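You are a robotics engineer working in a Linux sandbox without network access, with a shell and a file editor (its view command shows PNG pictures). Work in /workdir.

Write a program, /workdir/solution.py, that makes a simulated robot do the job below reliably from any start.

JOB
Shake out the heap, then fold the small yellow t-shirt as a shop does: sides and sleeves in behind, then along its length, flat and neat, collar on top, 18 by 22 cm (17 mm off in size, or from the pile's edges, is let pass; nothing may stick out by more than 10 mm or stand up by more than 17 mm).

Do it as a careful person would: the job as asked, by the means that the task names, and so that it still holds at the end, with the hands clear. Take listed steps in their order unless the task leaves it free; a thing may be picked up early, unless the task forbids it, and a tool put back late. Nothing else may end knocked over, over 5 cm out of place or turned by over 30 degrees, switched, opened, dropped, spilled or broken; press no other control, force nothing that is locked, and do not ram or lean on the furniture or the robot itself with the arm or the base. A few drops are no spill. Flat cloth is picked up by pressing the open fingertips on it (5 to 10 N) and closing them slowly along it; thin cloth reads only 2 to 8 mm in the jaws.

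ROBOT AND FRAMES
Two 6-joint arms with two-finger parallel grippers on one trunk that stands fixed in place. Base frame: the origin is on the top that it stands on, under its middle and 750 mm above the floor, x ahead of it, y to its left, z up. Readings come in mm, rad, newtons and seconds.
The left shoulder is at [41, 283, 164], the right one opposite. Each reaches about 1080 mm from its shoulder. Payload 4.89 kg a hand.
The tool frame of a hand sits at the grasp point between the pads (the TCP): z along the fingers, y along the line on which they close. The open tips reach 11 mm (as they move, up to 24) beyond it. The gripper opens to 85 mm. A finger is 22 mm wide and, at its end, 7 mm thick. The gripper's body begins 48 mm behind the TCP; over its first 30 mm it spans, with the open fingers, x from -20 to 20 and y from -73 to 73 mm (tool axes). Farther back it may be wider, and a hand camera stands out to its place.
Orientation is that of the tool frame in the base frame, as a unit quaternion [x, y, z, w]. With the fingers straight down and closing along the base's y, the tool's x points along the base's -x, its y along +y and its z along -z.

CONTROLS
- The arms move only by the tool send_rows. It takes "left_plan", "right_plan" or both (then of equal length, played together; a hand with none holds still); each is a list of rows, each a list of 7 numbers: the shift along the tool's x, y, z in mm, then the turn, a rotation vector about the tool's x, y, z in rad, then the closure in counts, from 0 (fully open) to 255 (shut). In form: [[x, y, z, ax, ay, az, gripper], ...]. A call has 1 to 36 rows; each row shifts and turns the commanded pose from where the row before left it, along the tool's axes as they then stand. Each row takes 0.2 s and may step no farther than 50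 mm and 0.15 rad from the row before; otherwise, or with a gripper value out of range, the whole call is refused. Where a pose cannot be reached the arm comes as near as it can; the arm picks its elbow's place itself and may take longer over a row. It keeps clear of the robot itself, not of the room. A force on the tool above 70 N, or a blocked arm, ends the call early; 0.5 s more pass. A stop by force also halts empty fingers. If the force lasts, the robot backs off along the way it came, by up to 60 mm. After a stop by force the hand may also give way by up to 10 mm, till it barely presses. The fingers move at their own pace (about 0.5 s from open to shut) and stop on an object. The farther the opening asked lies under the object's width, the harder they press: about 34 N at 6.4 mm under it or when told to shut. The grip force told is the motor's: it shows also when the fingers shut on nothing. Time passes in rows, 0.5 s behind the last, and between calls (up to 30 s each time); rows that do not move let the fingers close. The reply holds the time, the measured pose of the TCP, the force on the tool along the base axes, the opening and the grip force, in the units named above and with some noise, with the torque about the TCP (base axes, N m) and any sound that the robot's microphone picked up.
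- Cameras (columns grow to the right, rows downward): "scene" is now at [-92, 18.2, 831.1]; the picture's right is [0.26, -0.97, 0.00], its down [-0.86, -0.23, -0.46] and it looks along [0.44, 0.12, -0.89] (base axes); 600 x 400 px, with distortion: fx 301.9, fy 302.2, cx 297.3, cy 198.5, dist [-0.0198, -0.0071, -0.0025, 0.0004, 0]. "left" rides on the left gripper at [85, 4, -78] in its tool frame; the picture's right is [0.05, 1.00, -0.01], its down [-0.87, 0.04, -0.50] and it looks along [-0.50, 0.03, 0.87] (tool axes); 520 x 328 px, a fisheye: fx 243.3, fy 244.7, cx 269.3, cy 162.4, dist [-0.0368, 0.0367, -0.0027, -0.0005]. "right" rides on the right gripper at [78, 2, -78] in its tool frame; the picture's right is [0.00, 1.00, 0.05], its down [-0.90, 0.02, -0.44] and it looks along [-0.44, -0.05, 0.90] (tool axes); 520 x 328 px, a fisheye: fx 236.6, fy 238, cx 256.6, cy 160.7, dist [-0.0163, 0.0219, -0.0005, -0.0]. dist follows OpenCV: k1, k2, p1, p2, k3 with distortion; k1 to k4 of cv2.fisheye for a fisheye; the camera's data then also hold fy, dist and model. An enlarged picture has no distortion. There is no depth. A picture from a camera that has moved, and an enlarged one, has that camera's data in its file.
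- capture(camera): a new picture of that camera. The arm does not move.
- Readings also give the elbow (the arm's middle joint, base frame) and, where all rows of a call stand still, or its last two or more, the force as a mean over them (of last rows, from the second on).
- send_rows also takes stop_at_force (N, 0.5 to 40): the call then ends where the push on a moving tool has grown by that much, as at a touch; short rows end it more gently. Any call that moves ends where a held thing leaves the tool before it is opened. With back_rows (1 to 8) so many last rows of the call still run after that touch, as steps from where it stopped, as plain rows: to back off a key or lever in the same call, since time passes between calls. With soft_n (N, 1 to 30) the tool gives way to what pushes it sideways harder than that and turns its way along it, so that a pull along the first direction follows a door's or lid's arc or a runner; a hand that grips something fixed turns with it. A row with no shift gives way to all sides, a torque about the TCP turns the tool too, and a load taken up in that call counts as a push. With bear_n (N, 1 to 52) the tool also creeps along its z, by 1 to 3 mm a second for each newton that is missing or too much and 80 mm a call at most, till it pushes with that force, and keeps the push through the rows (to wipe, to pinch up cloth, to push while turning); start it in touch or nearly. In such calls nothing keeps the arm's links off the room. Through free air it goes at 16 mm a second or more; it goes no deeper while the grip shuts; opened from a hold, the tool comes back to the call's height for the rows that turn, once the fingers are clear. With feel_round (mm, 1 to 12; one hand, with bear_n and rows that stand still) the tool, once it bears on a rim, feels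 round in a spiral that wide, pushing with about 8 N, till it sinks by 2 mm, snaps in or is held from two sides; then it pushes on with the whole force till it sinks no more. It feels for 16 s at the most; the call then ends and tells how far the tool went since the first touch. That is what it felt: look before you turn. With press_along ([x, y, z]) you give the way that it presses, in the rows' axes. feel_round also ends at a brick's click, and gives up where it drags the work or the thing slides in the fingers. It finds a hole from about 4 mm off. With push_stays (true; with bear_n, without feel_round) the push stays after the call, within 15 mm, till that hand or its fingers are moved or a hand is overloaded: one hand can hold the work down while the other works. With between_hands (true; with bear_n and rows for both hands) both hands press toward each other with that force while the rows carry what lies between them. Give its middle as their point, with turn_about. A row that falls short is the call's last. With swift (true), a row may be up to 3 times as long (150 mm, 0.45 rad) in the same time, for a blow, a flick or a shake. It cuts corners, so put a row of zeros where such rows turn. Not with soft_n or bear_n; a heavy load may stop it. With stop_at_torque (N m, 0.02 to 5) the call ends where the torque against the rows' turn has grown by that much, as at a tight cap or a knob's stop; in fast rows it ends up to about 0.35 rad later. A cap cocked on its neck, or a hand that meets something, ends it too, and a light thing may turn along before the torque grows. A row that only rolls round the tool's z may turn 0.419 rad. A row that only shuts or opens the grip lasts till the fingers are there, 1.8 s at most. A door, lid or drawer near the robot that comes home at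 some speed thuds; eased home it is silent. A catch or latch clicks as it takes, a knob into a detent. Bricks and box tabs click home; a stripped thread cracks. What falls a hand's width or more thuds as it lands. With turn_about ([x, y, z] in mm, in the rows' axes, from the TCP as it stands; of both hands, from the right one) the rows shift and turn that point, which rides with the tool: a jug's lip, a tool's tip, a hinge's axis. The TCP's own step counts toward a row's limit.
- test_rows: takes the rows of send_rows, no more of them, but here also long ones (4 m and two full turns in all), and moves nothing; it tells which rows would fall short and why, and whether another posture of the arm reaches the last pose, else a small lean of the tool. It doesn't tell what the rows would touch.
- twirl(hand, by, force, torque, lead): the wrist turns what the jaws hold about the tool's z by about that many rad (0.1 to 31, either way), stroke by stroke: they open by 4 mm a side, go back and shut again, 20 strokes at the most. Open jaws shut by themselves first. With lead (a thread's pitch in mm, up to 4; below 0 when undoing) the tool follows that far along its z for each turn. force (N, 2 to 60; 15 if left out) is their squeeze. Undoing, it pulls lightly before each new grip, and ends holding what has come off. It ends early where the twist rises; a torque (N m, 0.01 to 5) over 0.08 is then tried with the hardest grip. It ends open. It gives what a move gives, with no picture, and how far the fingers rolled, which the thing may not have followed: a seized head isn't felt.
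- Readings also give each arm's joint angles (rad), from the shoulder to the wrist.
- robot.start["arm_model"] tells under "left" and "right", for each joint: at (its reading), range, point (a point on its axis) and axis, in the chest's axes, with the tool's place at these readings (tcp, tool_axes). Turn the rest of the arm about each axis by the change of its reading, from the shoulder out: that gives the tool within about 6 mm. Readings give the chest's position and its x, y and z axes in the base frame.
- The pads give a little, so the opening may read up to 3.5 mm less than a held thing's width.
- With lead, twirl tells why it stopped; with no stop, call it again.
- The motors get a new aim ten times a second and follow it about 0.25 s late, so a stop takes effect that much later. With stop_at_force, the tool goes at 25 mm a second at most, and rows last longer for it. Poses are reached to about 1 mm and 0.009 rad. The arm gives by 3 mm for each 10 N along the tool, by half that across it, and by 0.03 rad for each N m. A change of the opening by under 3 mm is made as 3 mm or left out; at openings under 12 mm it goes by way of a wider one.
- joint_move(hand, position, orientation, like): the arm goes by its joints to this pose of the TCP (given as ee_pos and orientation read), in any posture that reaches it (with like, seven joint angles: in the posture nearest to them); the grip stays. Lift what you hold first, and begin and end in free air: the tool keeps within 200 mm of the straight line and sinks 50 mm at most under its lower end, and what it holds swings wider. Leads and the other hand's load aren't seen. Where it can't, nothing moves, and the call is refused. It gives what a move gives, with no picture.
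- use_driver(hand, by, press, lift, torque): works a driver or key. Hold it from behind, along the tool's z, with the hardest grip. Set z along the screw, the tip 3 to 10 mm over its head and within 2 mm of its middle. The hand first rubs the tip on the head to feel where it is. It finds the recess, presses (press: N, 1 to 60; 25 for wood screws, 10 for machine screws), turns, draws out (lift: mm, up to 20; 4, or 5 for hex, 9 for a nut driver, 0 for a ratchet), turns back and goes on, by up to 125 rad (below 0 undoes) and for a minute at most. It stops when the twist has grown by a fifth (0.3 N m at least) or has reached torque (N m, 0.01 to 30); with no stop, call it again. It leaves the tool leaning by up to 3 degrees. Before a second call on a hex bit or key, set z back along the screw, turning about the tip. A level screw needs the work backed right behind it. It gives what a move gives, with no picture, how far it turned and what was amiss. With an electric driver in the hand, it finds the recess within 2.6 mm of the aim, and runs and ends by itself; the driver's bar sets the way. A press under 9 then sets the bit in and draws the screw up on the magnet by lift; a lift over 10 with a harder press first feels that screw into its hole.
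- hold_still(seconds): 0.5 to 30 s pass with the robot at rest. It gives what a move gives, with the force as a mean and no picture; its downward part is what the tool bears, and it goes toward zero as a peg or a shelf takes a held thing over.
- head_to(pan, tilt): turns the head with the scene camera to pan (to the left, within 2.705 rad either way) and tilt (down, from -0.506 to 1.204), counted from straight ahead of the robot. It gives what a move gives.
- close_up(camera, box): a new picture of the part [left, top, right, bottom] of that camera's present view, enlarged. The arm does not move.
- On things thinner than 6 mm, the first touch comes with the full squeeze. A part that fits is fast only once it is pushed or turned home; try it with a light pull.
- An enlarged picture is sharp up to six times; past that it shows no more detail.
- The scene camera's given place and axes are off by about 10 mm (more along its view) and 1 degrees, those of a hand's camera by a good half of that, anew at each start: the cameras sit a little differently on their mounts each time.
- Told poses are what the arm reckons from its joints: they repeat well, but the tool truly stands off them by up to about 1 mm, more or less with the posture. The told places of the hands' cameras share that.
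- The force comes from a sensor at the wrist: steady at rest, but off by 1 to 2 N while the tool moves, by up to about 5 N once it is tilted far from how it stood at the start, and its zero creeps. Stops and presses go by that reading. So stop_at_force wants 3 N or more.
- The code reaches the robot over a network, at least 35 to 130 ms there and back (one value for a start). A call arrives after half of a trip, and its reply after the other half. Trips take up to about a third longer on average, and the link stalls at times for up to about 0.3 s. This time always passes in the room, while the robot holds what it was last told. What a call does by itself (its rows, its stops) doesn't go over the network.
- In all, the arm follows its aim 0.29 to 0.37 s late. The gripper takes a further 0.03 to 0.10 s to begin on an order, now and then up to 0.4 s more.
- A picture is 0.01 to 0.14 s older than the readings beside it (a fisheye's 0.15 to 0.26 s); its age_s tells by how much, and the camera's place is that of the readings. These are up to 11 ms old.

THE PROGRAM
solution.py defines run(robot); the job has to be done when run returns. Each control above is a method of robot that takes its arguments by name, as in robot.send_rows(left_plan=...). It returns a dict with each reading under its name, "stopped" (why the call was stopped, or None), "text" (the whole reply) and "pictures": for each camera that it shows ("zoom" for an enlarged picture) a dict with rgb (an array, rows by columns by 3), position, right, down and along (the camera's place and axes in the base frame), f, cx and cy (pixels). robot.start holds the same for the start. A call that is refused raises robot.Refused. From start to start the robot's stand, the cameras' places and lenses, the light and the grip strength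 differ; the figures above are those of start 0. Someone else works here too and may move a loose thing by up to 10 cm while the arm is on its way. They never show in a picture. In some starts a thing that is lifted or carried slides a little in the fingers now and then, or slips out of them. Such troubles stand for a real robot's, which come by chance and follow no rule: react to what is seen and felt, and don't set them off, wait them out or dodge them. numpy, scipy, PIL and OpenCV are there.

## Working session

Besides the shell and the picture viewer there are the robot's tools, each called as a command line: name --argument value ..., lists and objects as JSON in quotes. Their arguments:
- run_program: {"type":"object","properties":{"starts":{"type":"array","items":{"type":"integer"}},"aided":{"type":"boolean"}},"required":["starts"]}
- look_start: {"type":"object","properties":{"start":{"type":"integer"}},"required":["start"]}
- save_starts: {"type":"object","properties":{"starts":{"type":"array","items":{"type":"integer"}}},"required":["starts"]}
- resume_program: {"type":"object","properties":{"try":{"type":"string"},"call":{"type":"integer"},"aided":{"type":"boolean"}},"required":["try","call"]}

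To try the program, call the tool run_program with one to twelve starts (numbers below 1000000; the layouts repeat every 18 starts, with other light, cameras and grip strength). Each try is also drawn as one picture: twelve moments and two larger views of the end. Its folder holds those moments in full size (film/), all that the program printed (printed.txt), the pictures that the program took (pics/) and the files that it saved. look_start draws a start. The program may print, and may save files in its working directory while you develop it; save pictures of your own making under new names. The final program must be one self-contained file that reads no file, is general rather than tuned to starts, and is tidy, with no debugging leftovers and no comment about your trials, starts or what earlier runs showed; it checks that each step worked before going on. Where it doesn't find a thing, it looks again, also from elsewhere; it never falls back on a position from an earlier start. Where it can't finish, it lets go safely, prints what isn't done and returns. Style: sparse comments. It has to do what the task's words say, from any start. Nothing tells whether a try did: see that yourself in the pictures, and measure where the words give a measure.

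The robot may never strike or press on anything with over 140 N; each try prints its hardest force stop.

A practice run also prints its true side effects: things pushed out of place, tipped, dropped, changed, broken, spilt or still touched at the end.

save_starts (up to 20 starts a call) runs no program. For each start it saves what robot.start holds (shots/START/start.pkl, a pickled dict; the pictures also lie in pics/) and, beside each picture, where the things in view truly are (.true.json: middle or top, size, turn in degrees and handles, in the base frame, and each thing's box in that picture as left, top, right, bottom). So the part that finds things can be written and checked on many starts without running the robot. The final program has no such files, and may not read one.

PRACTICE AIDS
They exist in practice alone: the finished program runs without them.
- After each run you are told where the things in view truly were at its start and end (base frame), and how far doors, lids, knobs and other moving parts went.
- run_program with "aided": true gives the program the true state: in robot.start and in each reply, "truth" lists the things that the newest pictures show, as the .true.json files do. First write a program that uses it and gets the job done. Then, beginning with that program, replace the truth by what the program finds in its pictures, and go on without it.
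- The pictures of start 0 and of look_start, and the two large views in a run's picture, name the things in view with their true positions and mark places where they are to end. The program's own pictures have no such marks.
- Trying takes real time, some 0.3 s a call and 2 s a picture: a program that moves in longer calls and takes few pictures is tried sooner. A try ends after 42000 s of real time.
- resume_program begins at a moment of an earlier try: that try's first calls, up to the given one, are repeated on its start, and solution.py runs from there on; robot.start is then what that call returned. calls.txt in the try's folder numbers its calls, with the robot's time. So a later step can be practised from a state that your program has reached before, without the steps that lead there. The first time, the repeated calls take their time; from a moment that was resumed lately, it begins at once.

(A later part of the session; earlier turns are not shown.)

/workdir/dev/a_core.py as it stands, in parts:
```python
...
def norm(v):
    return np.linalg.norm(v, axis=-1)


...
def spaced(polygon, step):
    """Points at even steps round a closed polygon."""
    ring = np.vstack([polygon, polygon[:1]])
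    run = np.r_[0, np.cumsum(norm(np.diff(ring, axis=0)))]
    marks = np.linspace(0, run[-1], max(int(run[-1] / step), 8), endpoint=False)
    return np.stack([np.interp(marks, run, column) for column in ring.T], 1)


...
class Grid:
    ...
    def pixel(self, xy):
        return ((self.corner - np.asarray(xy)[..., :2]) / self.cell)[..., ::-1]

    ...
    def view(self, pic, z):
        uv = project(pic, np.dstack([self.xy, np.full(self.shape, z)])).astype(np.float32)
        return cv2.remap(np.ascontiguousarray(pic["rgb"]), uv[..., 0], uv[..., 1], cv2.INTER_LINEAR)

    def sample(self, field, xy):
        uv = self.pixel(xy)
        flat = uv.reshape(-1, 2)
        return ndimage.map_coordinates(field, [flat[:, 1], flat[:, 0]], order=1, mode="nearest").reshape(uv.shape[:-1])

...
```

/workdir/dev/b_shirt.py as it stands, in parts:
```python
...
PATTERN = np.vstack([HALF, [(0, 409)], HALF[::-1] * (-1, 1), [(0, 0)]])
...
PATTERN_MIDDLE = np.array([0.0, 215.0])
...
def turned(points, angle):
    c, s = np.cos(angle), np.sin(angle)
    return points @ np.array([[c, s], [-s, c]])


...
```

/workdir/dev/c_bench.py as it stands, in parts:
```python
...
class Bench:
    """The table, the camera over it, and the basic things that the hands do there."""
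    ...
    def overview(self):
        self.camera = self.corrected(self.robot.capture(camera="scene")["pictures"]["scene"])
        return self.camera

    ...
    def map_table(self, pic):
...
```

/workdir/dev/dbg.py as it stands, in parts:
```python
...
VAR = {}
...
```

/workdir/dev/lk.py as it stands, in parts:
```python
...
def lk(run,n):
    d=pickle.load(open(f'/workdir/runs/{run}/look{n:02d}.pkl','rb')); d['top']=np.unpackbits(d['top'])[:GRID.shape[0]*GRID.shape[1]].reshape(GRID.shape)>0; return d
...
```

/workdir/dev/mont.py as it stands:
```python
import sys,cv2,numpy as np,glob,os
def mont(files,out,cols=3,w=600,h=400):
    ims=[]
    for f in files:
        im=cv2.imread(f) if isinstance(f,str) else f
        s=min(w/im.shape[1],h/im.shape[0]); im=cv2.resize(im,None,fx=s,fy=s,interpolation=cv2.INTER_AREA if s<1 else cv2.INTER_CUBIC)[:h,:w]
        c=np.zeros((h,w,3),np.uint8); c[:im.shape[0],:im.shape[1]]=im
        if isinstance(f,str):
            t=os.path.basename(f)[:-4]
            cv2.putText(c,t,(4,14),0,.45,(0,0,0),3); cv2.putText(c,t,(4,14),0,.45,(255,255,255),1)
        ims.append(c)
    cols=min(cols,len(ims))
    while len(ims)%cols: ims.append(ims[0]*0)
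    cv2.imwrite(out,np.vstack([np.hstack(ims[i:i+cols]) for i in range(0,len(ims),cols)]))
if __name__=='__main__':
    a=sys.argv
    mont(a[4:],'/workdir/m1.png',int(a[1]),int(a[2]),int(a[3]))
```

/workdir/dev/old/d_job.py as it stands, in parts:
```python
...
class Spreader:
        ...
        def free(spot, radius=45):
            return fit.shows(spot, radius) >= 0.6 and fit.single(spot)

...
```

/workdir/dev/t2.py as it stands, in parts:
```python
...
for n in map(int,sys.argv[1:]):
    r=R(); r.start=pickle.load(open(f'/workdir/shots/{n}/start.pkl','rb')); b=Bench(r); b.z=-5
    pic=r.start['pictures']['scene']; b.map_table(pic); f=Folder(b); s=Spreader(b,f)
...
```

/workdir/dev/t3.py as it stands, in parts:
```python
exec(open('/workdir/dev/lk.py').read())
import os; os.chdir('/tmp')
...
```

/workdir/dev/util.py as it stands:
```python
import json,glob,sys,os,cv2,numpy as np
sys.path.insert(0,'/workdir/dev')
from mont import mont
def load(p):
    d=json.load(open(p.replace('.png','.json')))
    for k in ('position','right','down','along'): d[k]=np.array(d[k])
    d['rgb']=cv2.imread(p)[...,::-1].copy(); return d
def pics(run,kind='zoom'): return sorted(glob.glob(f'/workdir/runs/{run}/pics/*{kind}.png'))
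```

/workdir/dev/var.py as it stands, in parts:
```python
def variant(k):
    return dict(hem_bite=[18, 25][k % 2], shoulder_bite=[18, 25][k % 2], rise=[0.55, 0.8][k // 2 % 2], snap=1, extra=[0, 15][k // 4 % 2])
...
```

View /workdir/m1.png

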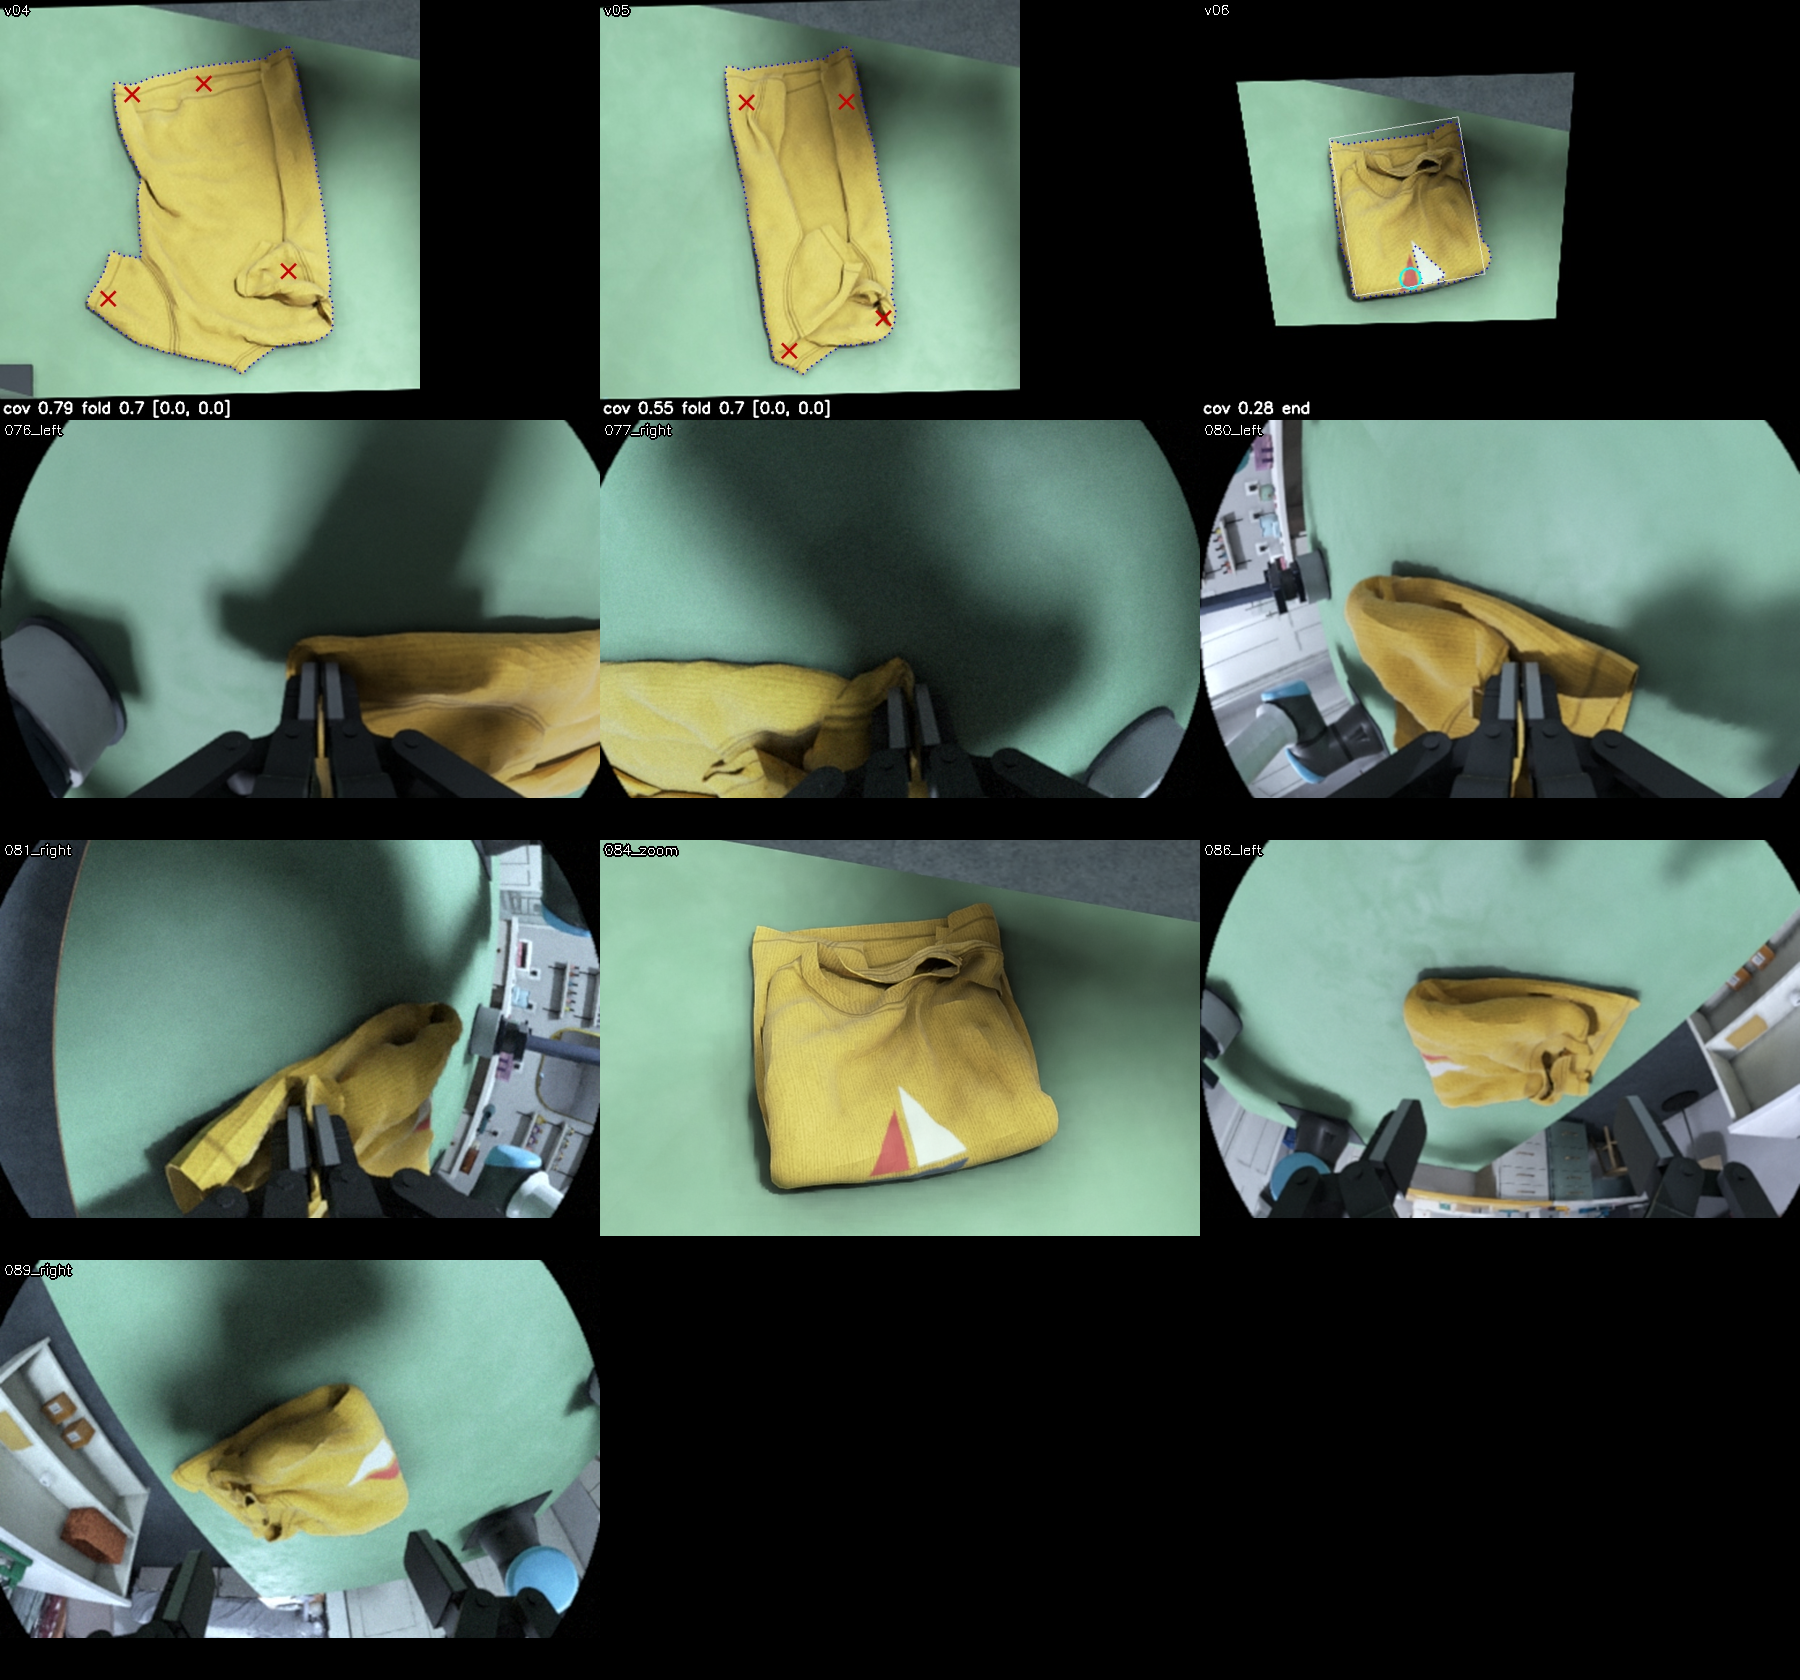

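View /workdir/runs/011_start9/film.png

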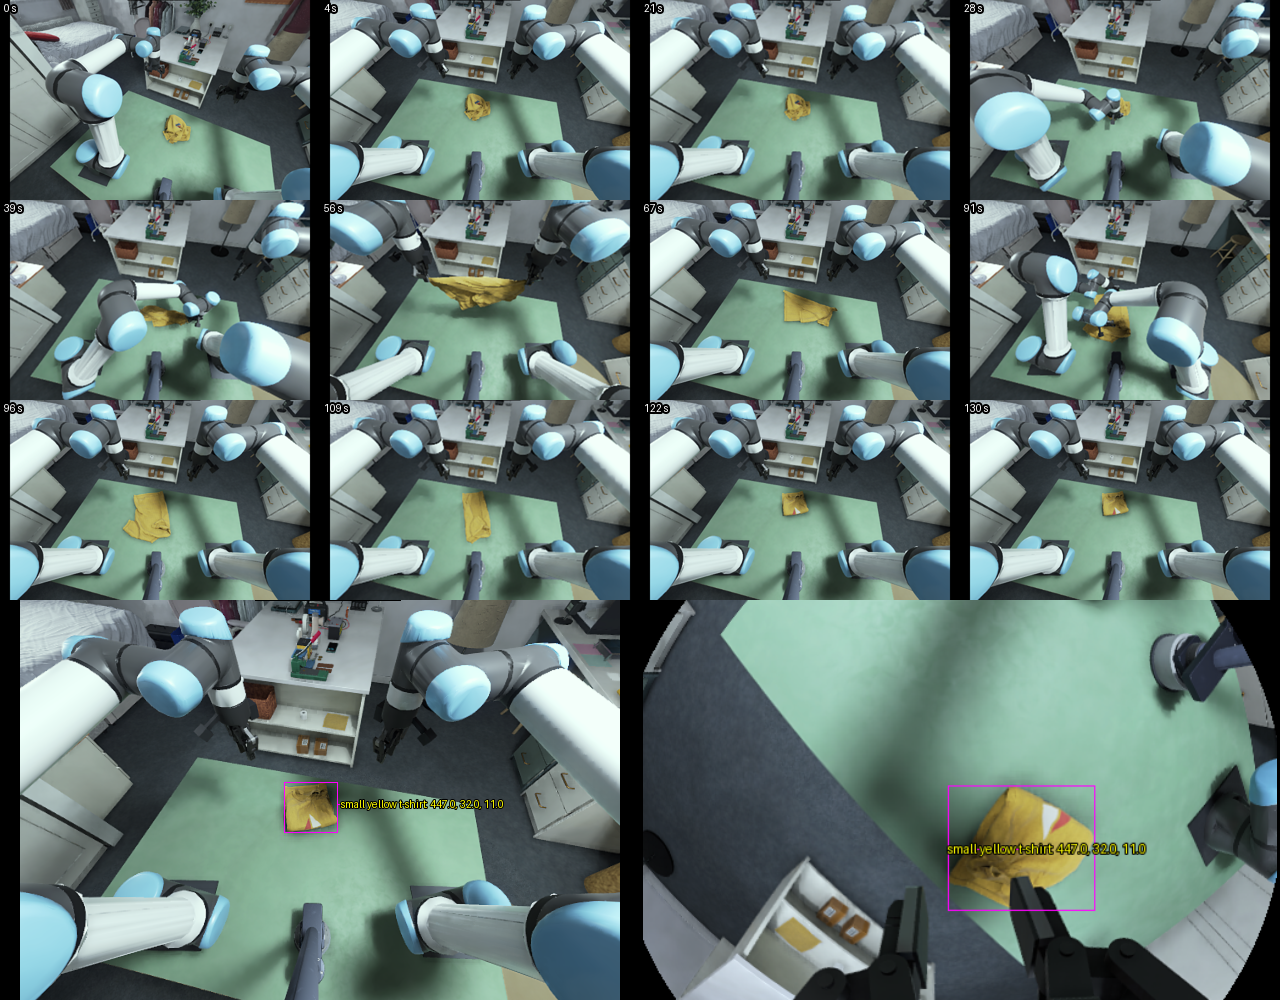

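```bash
cd /workdir && for s in 0 8; do echo == $s; grep -n -A16 "half " runs/011_start$s/log.txt | cut -c1-330 | head -40; done; ls runs/011_start0/pics runs/011_start8/pics | grep -E "left|right" | grep png | tr '\n' ' '
```

```text
== 0
40:[ 93.1| 889] half 151.24 crease [-3, 0, 0, 0, 0, 2, 2, 2, 1, 0, -1, -2, -2, -2, -2, -2, -1, -1, -1, 3, 3, 0, -7] body [163, 163, 162, 164, 164, 166, 164, 164, 165, 165, 165, 165] hem [-5, -3, -1, 0, 0, -1, -2, 0, 0, 0, 2, 2, 3, 3] 250.78 434.96
41-[ 93.1| 889] ACT 4 fold 0.7 [0.0, -0.2] [327.5, -231.7] [165.6, 28.6] [413.9, -206.4] [409.9, 100.1]
42-[ 96.5| 906] down l [149.1, 18.6, 16.3] F[-0.3, 0.6, 1.7] w39.2 r [312.6, -236.9, 15.5] F[-1.4, 0.4, 5.2] w33.7 
43-[ 98.8| 950] pinched l [165.5, 22.9, 16.9] F[-1.9, -0.9, 6.6] w2.4 r [326.0, -232.3, 16.9] F[-0.5, -0.3, 3.1] w2.4 
44-[102.2|1007] folded l [426.4, 100.8, 22.7] F[0.6, 0.9, -1.7] w2.4 r [429.6, -202.2, 21.2] F[-0.9, 0.7, 0.1] w2.4 
45-[105.5|1043] truth [[503,-194,12],[432,-208,3],[416,112,15],[337,64,-6]] [341,192,-6] 0.5 top 24.0 [399.0, 2.0, -1.0] 
46-[105.5|1043] strip [-94, -94, -96, -93, -93, -93, -93, -93, -92, -92, -92, -92, -93, -93, -93, -91, -91, -92, -92, -92, -92, -92, -89] [84, 86, 89, 89, 89, 91, 92, 93, 92, 92, 91, 91, 89, 90, 90, 90, 90, 90, 90, 90, 91, 89, 85]
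47-[105.5|1043] ACT 5 fold 0.4 [0.2, 0.2] [421.9, 180.0] [287.6, 155.1] [511.2, -132.0] [384.1, -181.9]
48-[109.4|1068] down l [422.6, 197.0, 17.7] F[0.2, 0.3, 0.6] w33.2 r [280.7, 168.2, 19.0] F[0.1, -0.5, 3.6] w33.2 
49-[111.7|1113] pinched l [426.7, 182.8, 15.8] F[-0.5, 2.5, 6.3] w0.0 r [285.0, 155.4, 19.5] F[-0.8, 1.1, 6.1] w1.5 
50-[111.7|1113] SETBACK the left hand holds no cloth clock: 111.7|left_ee_pos: [426.7, 182.8, 15.8]|left_orientation: [0.985, 0.138, -0.099, 0.013]|left_ft_force: [-0.5, 2.5, 6.3]|left_moment: [-0.12, 0.13, -0.01]|left_width: 0.0|left_gripper_force: 27.6|left_joint angles: [0.209, 0.251, 0.0, 2.211, 2.286, 1.48, -2.663]|left_elb
51-[116.5|1167] truth [[502,-192,11],[431,-207,2],[414,104,17],[335,57,-5]] [342,183,-7] 0.49 top 25.0 [398.0, -2.0, -1.0] 
52-[116.5|1167] look 0.55 217.8
53-[116.5|1167] holds [(np.float64(0.6), 'ends'), (np.float64(0.6), 'ends'), (np.float64(0.6), 'ends'), (np.float64(0.6), 'ends'), (np.float64(0.2), 'tip'), (np.float64(0.1), 'tip')]
54-[116.5|1167] ACT 6 ends [296.0, 166.0] [532.0, -182.0]
55-[119.7|1180] down l [293.1, 169.6, 15.6] F[-0.7, 0.5, 3.4] w40.5 r [530.2, -179.4, 17.1] F[-0.9, 0.5, 7.5] w39.2 
56-[122.0|1216] pinched l [296.2, 165.3, 17.2] F[-1.3, 1.4, 6.0] w3.5 r [532.6, -183.3, 19.5] F[-2.3, 1.9, 6.6] w5.5 
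== 8
30:[ 68.3| 635] half 130.0 crease [0, 0, -2, 0, 0, 1, 4, 4, 1, 0, 0, 0, -1, -1, -3, -3, -2, 1, 0, 0, 1, 1, 0] body [161, 160, 162, 163, 163, 163, 162, 160, 157, 154, 153, 151] hem [-20, -19, -21, 0, 0, 0, 1, 3, 7, 8, 13, 17, 17, 17] 237.1 434.73
31-[ 68.3| 635] ACT 3 fold 0.7 [0.0, 0.0] [401.3, -215.9] [187.7, -6.6] [475.9, -169.1] [380.1, 114.2]
32-[ 71.5| 645] down l [172.1, -16.1, 16.1] F[-0.6, 0.1, 4.8] w38.4 r [389.0, -224.7, 16.7] F[-0.7, 0.1, 5.5] w35.9 
33-[ 73.8| 672] pinched l [186.9, -7.5, 17.5] F[-1.5, -1.0, 6.2] w2.3 r [401.4, -217.1, 18.1] F[-1.8, -1.2, 6.2] w2.3 
34-[ 77.0| 712] folded l [393.9, 122.5, 22.7] F[0.9, -0.3, 1.2] w2.1 r [489.2, -161.0, 22.6] F[-0.8, -0.7, -0.1] w2.3 
35-[ 80.8| 736] truth [[576,-163,11],[471,-178,6],[383,136,14],[350,48,0]] [325,192,-6] 0.51 top 26.0 [413.0, 16.0, 1.0] 
36-[ 80.8| 736] strip [-99, -101, -99, -99, -100, -99, -99, -98, -99, -99, -99, -95, -92, -92, -92, -92, -92, -90, -91, -92, -91, -91, -90] [89, 87, 86, 86, 87, 87, 88, 89, 89, 88, 87, 86, 87, 86, 86, 88, 87, 88, 89, 91, 94, 93, 91]
37-[ 80.8| 736] ACT 4 fold 0.4 [0.0, 0.2] [383.3, 201.7] [268.5, 128.7] [559.1, -93.9] [440.2, -160.0]
38-[ 83.8| 745] down l [376.4, 215.1, 18.8] F[-0.3, -0.4, 2.6] w33.6 r [257.3, 139.8, 20.2] F[0.3, 0.7, 2.8] w35.3 
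39-[ 86.0| 779] pinched l [383.6, 202.5, 18.5] F[-0.7, 1.7, 6.9] w0.0 r [265.3, 126.9, 20.9] F[-0.8, 1.8, 4.6] w2.1 
40-[ 86.0| 779] SETBACK the left hand holds no cloth clock: 86.0|left_ee_pos: [383.6, 202.5, 18.5]|left_orientation: [0.964, 0.265, 0.002, -0.002]|left_ft_force: [-0.7, 1.7, 6.9]|left_moment: [-0.01, -0.01, 0.01]|left_width: 0.0|left_gripper_force: 30.0|left_joint angles: [0.244, 0.113, 0.0, 2.438, 2.552, 1.576, -2.361]|left_elb
41-[ 91.2| 833] truth [[560,-159,8],[459,-173,6],[375,138,15],[337,55,-1]] [325,200,-5] 0.51 top 24.0 [401.0, 20.0, 1.0] 
42-[ 91.2| 833] look 0.57 248.46
43-[ 91.2| 833] sleeve 103.12 [263.0, 79.0]
44-[ 91.2| 833] holds [(np.float64(1.9), (0, 4, 1)), (np.float64(1.4), (0, 6, 1)), (np.float64(1.2), (0, 6, -1)), (np.float64(0.6), 'ends'), (np.float64(0.6), 'ends'), (np.float64(0.6), 'ends')]
45-[ 91.2| 833] ACT 5 (0, 4, 1) [438.0, -188.0] [278.0, 88.0]
46-[ 94.2| 841] down l [280.1, 83.3, 17.4] F[-0.3, 0.1, 5.9] w39.9 r [441.5, -191.8, 17.0] F[0.5, 1.2, 9.7] w40.7 
--
67:[137.2|1397] half 134.58 crease [0, 0, 0, 0, 2, 3, 0, -1, -2, -5, -4, -2, 0, -1, -4, -6, -5, 1, 0, -1, 0, 5, 7] body [169, 169, 168, 166, 163, 161, 159, 157, 154, 151, 148, 144] hem [-17, -16, -18, 0, 1, 4, 5, 7, 9, 12, 14, 19, 22, 23] 225.05 435.82
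68-[137.2|1397] sleeve 11.9 [132.9, 70.1]
69-[137.2|1397] holds [(np.float64(3.4), 'side'), (np.float64(1.8), (0, 6, 1)), (np.float64(1.7), (0, 4, -1)), (np.float64(1.6), (0, 0, -1)), (np.float64(1.6), (0, 0, -1)), (np.float64(1.3), (0, 6, 1))]
70-[137.2|1397] ACT 7 side [390.0, -110.0] [162.0, 88.0]
71-[140.4|1410] down l [151.3, 77.3, 16.6] F[-1.3, 0.3, 2.8] w34.4 r [380.3, -122.4, 16.7] F[-0.6, -0.5, 4.4] w37.2 
72-[142.7|1443] pinched l [162.4, 87.9, 17.9] F[-1.3, -0.9, 5.6] w2.7 r [391.6, -110.5, 18.0] F[-1.8, -1.0, 6.2] w3.1 
73-[147.1|1499] stretched l [310.0, 158.8, 493.7] F[0.3, -0.1, 0.0] w2.7 r [308.8, -162.2, 493.4] F[0.5, 0.5, -0.6] w2.7 
74-[147.1|1499] span 319.8 304.8
75-[149.1|1520] truth [[270,-250,197],[309,-170,472],[310,171,477],[382,37,30]] [324,184,232] 0.19 top 489.0 [315.0, -1.0, 277.0] 
76-[149.1|1520] front 934
77-[149.1|1524] side lay -16.39 [565.2, 159.3] 1.99 [0.9, 0.4] 0.7 [542.0, -77.5] [-0.6, 0.8]
78-[160.1|1635] laid l [303.7, 141.4, 22.8] F[1.0, 0.2, -1.3] w2.7 r [568.2, -37.6, 22.9] F[0.7, 1.6, 0.8] w2.7 
79-[163.5|1654] truth [[412,-182,-7],[583,-39,-1],[297,145,7],[151,23,-7]] [279,247,-7] 0.78 top 16.0 [374.0, 73.0, -3.0] 
80-[163.5|1654] ACT 8 gave up
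000_left.png 000_right.png 055_left.png 056_right.png 063_left.png 064_right.png 066_left.png 067_right.png 098_left.png 099_right.png 000_left.png 000_right.png 043_left.png 044_right.png 051_left.png 052_right.png 054_left.png 055_right.png 089_left.png 090_right.png 103_left.png 104_right.png 
```

```bash
cd /workdir && ls runs/011_start0/pics/*zoom.png runs/011_start8/pics/*zoom.png | tr '\n' ' '; python3 dev/mont.py 4 480 400 runs/011_start0/v03.jpg runs/011_start0/v04.jpg runs/011_start0/v05.jpg runs/011_start0/v06.jpg runs/011_start0/pics/055_left.png runs/011_start0/pics/056_right.png runs/011_start0/pics/066_left.png runs/011_start0/pics/067_right.png  runs/011_start8/v02.jpg runs/011_start8/v03.jpg runs/011_start8/v04.jpg runs/011_start8/v05.jpg
```

```text
runs/011_start0/pics/006_zoom.png runs/011_start0/pics/007_zoom.png runs/011_start0/pics/010_zoom.png runs/011_start0/pics/011_zoom.png runs/011_start0/pics/020_zoom.png runs/011_start0/pics/032_zoom.png runs/011_start0/pics/045_zoom.png runs/011_start0/pics/052_zoom.png runs/011_start0/pics/059_zoom.png runs/011_start0/pics/071_zoom.png runs/011_start0/pics/078_zoom.png runs/011_start0/pics/089_zoom.png runs/011_start0/pics/095_zoom.png runs/011_start0/pics/102_zoom.png runs/011_start8/pics/006_zoom.png runs/011_start8/pics/007_zoom.png runs/011_start8/pics/010_zoom.png runs/011_start8/pics/011_zoom.png runs/011_start8/pics/020_zoom.png runs/011_start8/pics/032_zoom.png runs/011_start8/pics/040_zoom.png runs/011_start8/pics/047_zoom.png runs/011_start8/pics/059_zoom.png runs/011_start8/pics/067_zoom.png runs/011_start8/pics/079_zoom.png runs/011_start8/pics/086_zoom.png runs/011_start8/pics/093_zoom.png runs/011_start8/pics/100_zoom.png runs/011_start8/pics/107_zoom.png 
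```

View /workdir/m1.png

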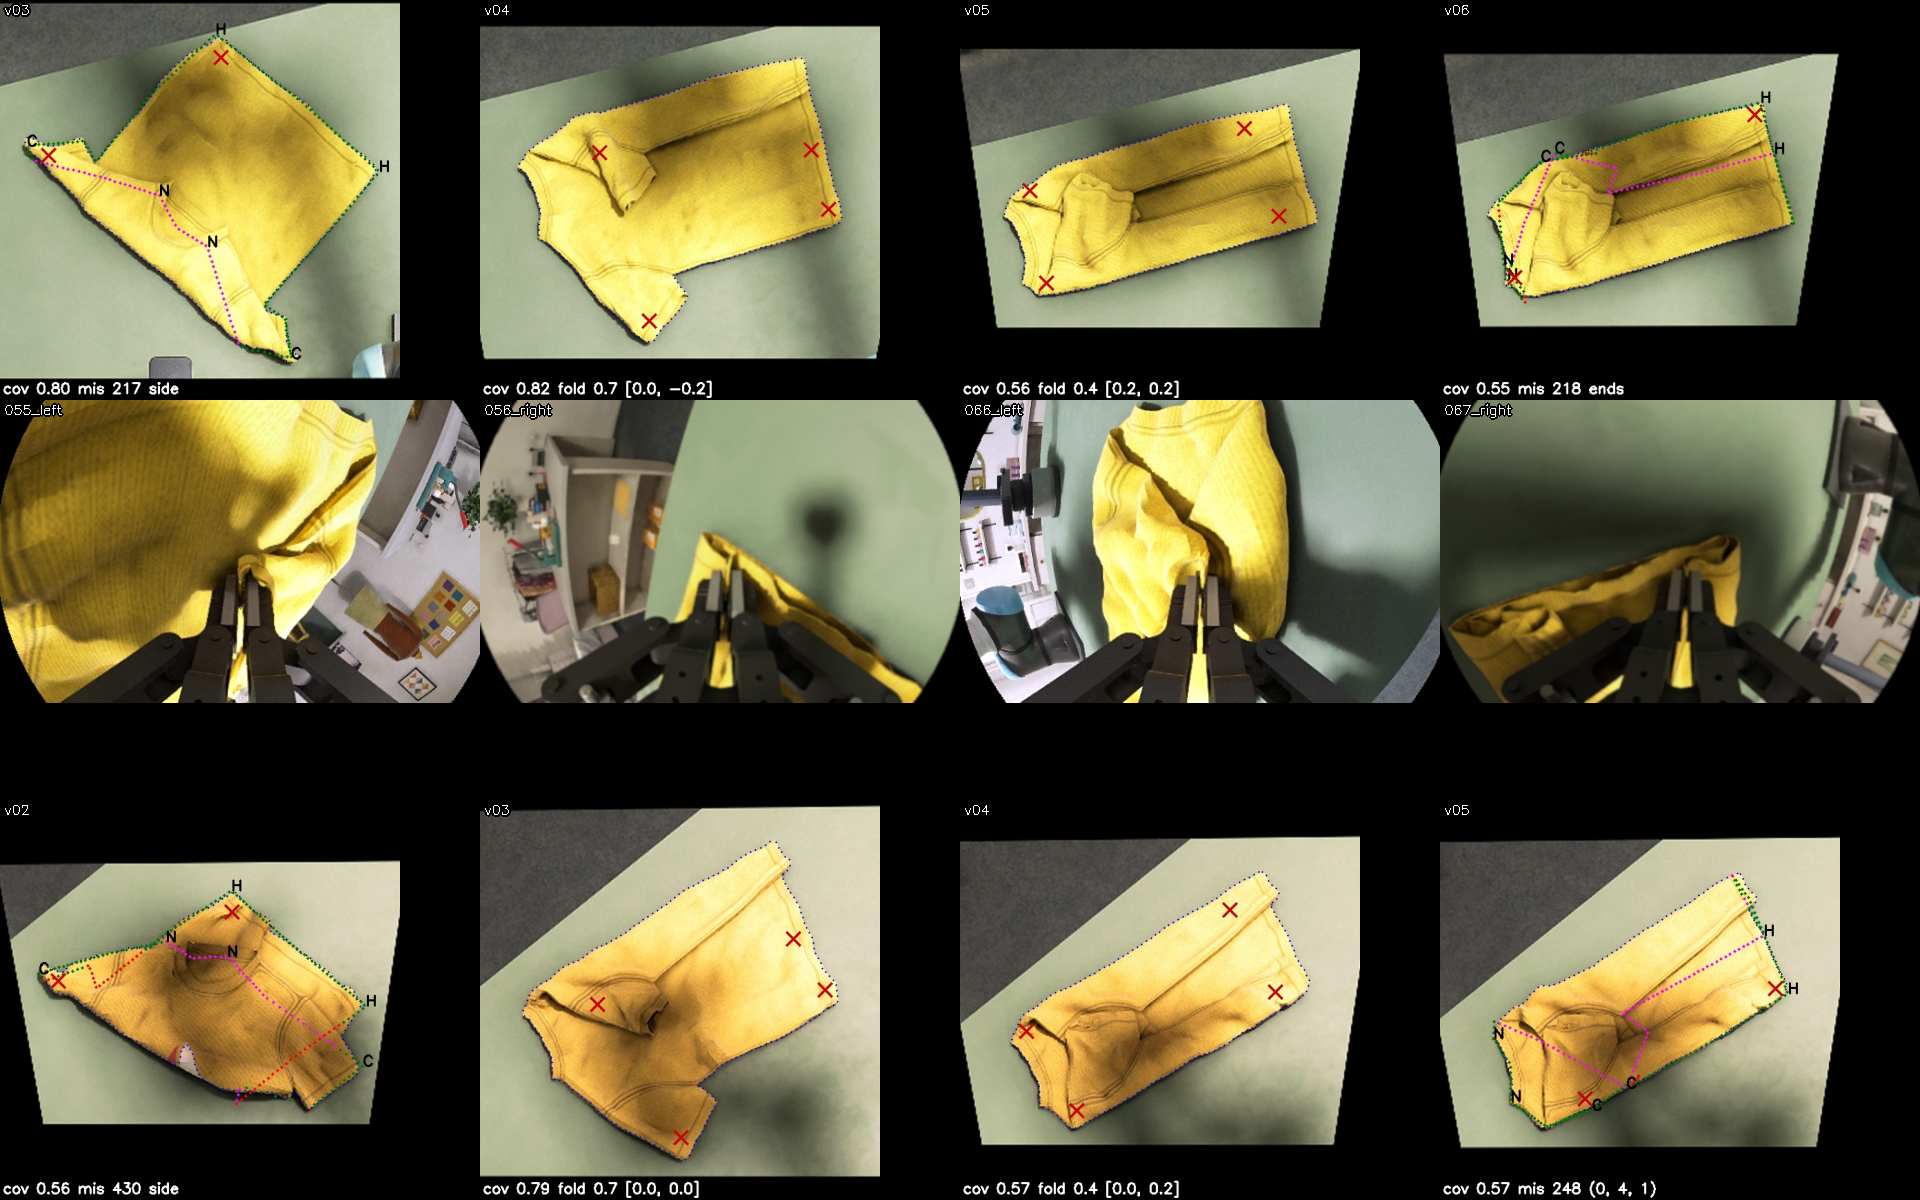

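```bash
cd /workdir && ls runs | tr '\n' ' '; ls runs/007_start2 runs/008_start2 runs/007_start2/pics runs/008_start2/pics | grep -v json | tr '\n' ' '; grep -l "side lay" runs/*/log.txt | while read f; do echo $f $(grep -E "ACT" $f | awk '{print $3,$4,$5}' | sed 's/ACT//' | cut -c1-12| tr '\n' ';'); done
```

```text
002_start1 003_start0 004_start1 004_start10 004_start13 004_start16 004_start2 004_start3 004_start4 004_start5 004_start6 004_start7 004_start8 004_start9 006_start0 006_start2 006_start3 006_start9 007_start2 008_start2 009_start0 009_start14 009_start3 009_start5 009_start8 009_start9 010_start0 010_start11 010_start3 010_start6 010_start8 010_start9 011_start0 011_start11 011_start3 011_start6 011_start8 011_start9 runs/007_start2: calls.txt film film.png log.txt pics printed.txt solution.py  runs/007_start2/pics: 039_scene.png 040_zoom.png 046_left.png 047_right.png  runs/008_start2: calls.txt film film.png log.txt pics printed.txt solution.py  runs/008_start2/pics: 040_scene.png 041_zoom.png 047_left.png 048_right.png 052_zoom.png 054_zoom.png runs/010_start0/log.txt 25] 1;204] 2;406] 3;704] 4; 5 (0,;6 side [110.;7 side [540.;8 gave up;
runs/010_start6/log.txt 22] 1;186] 2;409] 3;780] 4;5 (4, 4,;6 side [524.;7 (0, 4,;8 gave up;
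runs/011_start0/log.txt 28] 1;292] 2;580] 3;889] 4;5 fold 0.4;6 ends [296.;7 side [344.;8 gave up;
runs/011_start11/log.txt 24] 1;304] 2;582] 3;838] 4;5 side [298.;6 (0, 6,;7 gave up;
runs/011_start3/log.txt 24] 1;285] 2;570] 3;813] 4;5 side [410.;6 (0, 6,;7 gave up;
runs/011_start6/log.txt 25] 1;290] 2;580] 3;904] 4;5 (0, 4,;6 side [130.;7 gave up;
runs/011_start8/log.txt 27] 1;288] 2;635] 3;736] 4;833] 5;6 side [300.;7 side [390.;8 gave up;
runs/011_start9/log.txt 27] 1;340] 2;644] 3;946] 4;5 fold 0.7;6 end ;
```

```bash
cd /workdir && python3 dev/mont.py 6 320 320 runs/008_start2/pics/054_zoom.png runs/010_start0/v0[4-8].jpg runs/010_start6/v0[4-7].jpg runs/011_start6/v0[34].jpg runs/011_start11/v0[3-6].jpg  runs/011_start6/v0[67].jpg runs/011_start3/v0[3-6].jpg runs/011_start0/v0[78].jpg runs/011_start8/v0[678].jpg runs/011_start9/v0[34].jpg
```

```text
(no output)
```

View /workdir/m1.png

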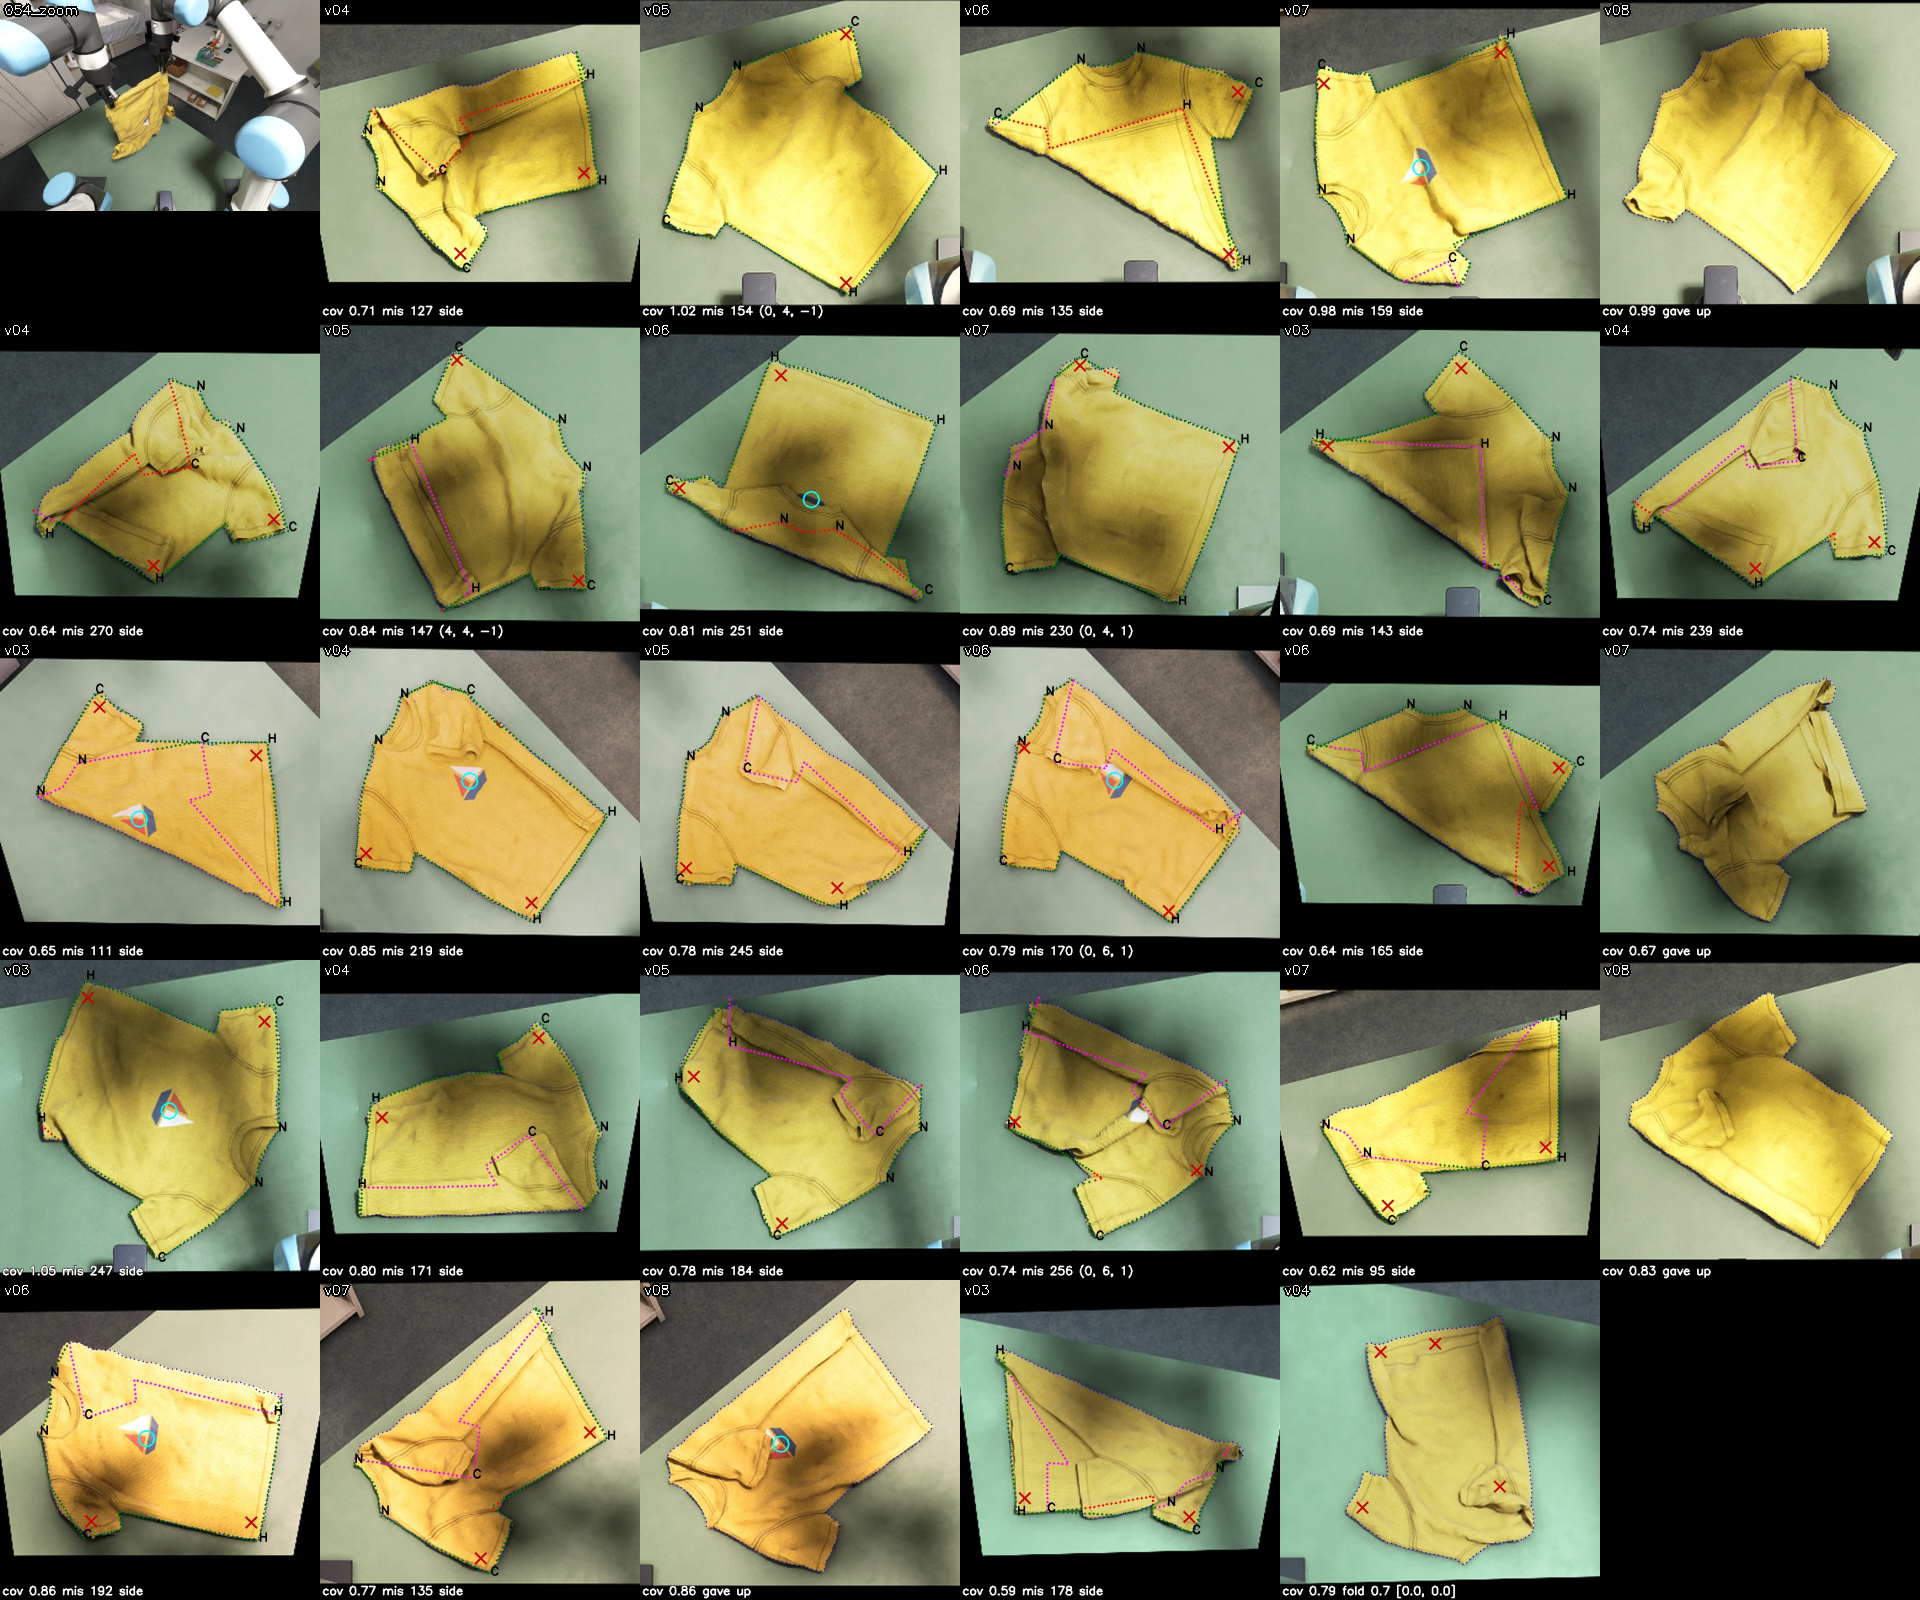

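```bash
cd /workdir && cat > dev/t4.py <<'EOF'
exec(open('/workdir/dev/lk.py').read())
import os; os.chdir('/tmp')
class R: pass
ims=[]; VAR.update(variant(0))
for n in range(18):
    r=R(); r.start=pickle.load(open(f'/workdir/shots/{n}/start.pkl','rb')); b=Bench(r); b.z=-5
    pic=r.start['pictures']['scene']; b.map_table(pic)
    im=b.grid.view(pic,b.z)[...,::-1].copy()
    mids=b.grid.xy[::5,::5][b.free[::5,::5]>100]; mids=mids[norm(mids-(300,0))<260]
    best=(-1e9,); res=[]
    for a in np.radians(np.arange(0,360,10)):
        P=turned(spaced(PATTERN,30)-PATTERN_MIDDLE,a)
        c=b.grid.sample(b.free,mids[:,None]+P).min(1); i=c.argmax(); res.append(int(c[i]))
        if c[i]>best[0]: best=(c[i],mids[i],a)
    px=lambda p:b.grid.pixel(p).astype(np.int32)
    cv2.polylines(im,[px(turned(PATTERN-PATTERN_MIDDLE,best[2])+best[1])],True,(0,0,255),2)
    im[np.abs(b.free)<3]=(255,0,0)
    cv2.putText(im,'%d: %.0f'%(n,best[0]),(5,40),0,1.5,(255,255,255),3); ims.append(im)
    print(n,res[::3])
mont(ims,'/workdir/m1.png',6,320,262)
EOF
python3 dev/t4.py
```

```text
0 [27, 61, 16, 27, 25, 30, 64, 22, 47, 34, 38, 45]
1 [28, 24, 35, 18, 31, 44, 47, 42, 40, 26, 39, 56]
2 [66, 72, 79, 62, 83, 81, 75, 81, 81, 72, 82, 87]
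3 [27, 49, 11, 27, 15, 27, 54, 21, 44, 26, 34, 37]
4 [56, 65, 39, 30, 58, 35, 53, 60, 56, 46, 54, 63]
5 [-1, -4, -24, -15, -23, -2, -15, -6, -5, -22, 3, -15]
6 [84, 76, 64, 55, 72, 60, 65, 95, 74, 63, 77, 76]
7 [8, 3, -20, -6, -13, 9, -2, 0, 2, -14, 11, -5]
8 [40, 39, 58, 43, 50, 50, 58, 51, 37, 52, 50, 70]
9 [80, 44, 45, 53, 39, 76, 49, 67, 59, 56, 66, 44]
10 [18, 11, 22, 3, 10, 34, 28, 32, 21, 15, 27, 36]
11 [34, 47, 48, 42, 65, 58, 77, 54, 62, 46, 59, 91]
12 [9, 6, 16, -1, 7, 28, 19, 25, 18, 6, 23, 32]
13 [13, 8, 16, -3, 7, 28, 17, 25, 17, 4, 23, 30]
14 [34, 54, 51, 45, 63, 60, 76, 53, 68, 44, 60, 89]
15 [12, 9, 20, 1, 12, 31, 26, 28, 21, 11, 24, 40]
16 [10, 5, 15, -3, 2, 25, 16, 24, 16, 4, 19, 30]
17 [-3, -7, 2, -16, -8, 11, 3, 6, 3, -6, 8, 10]
```

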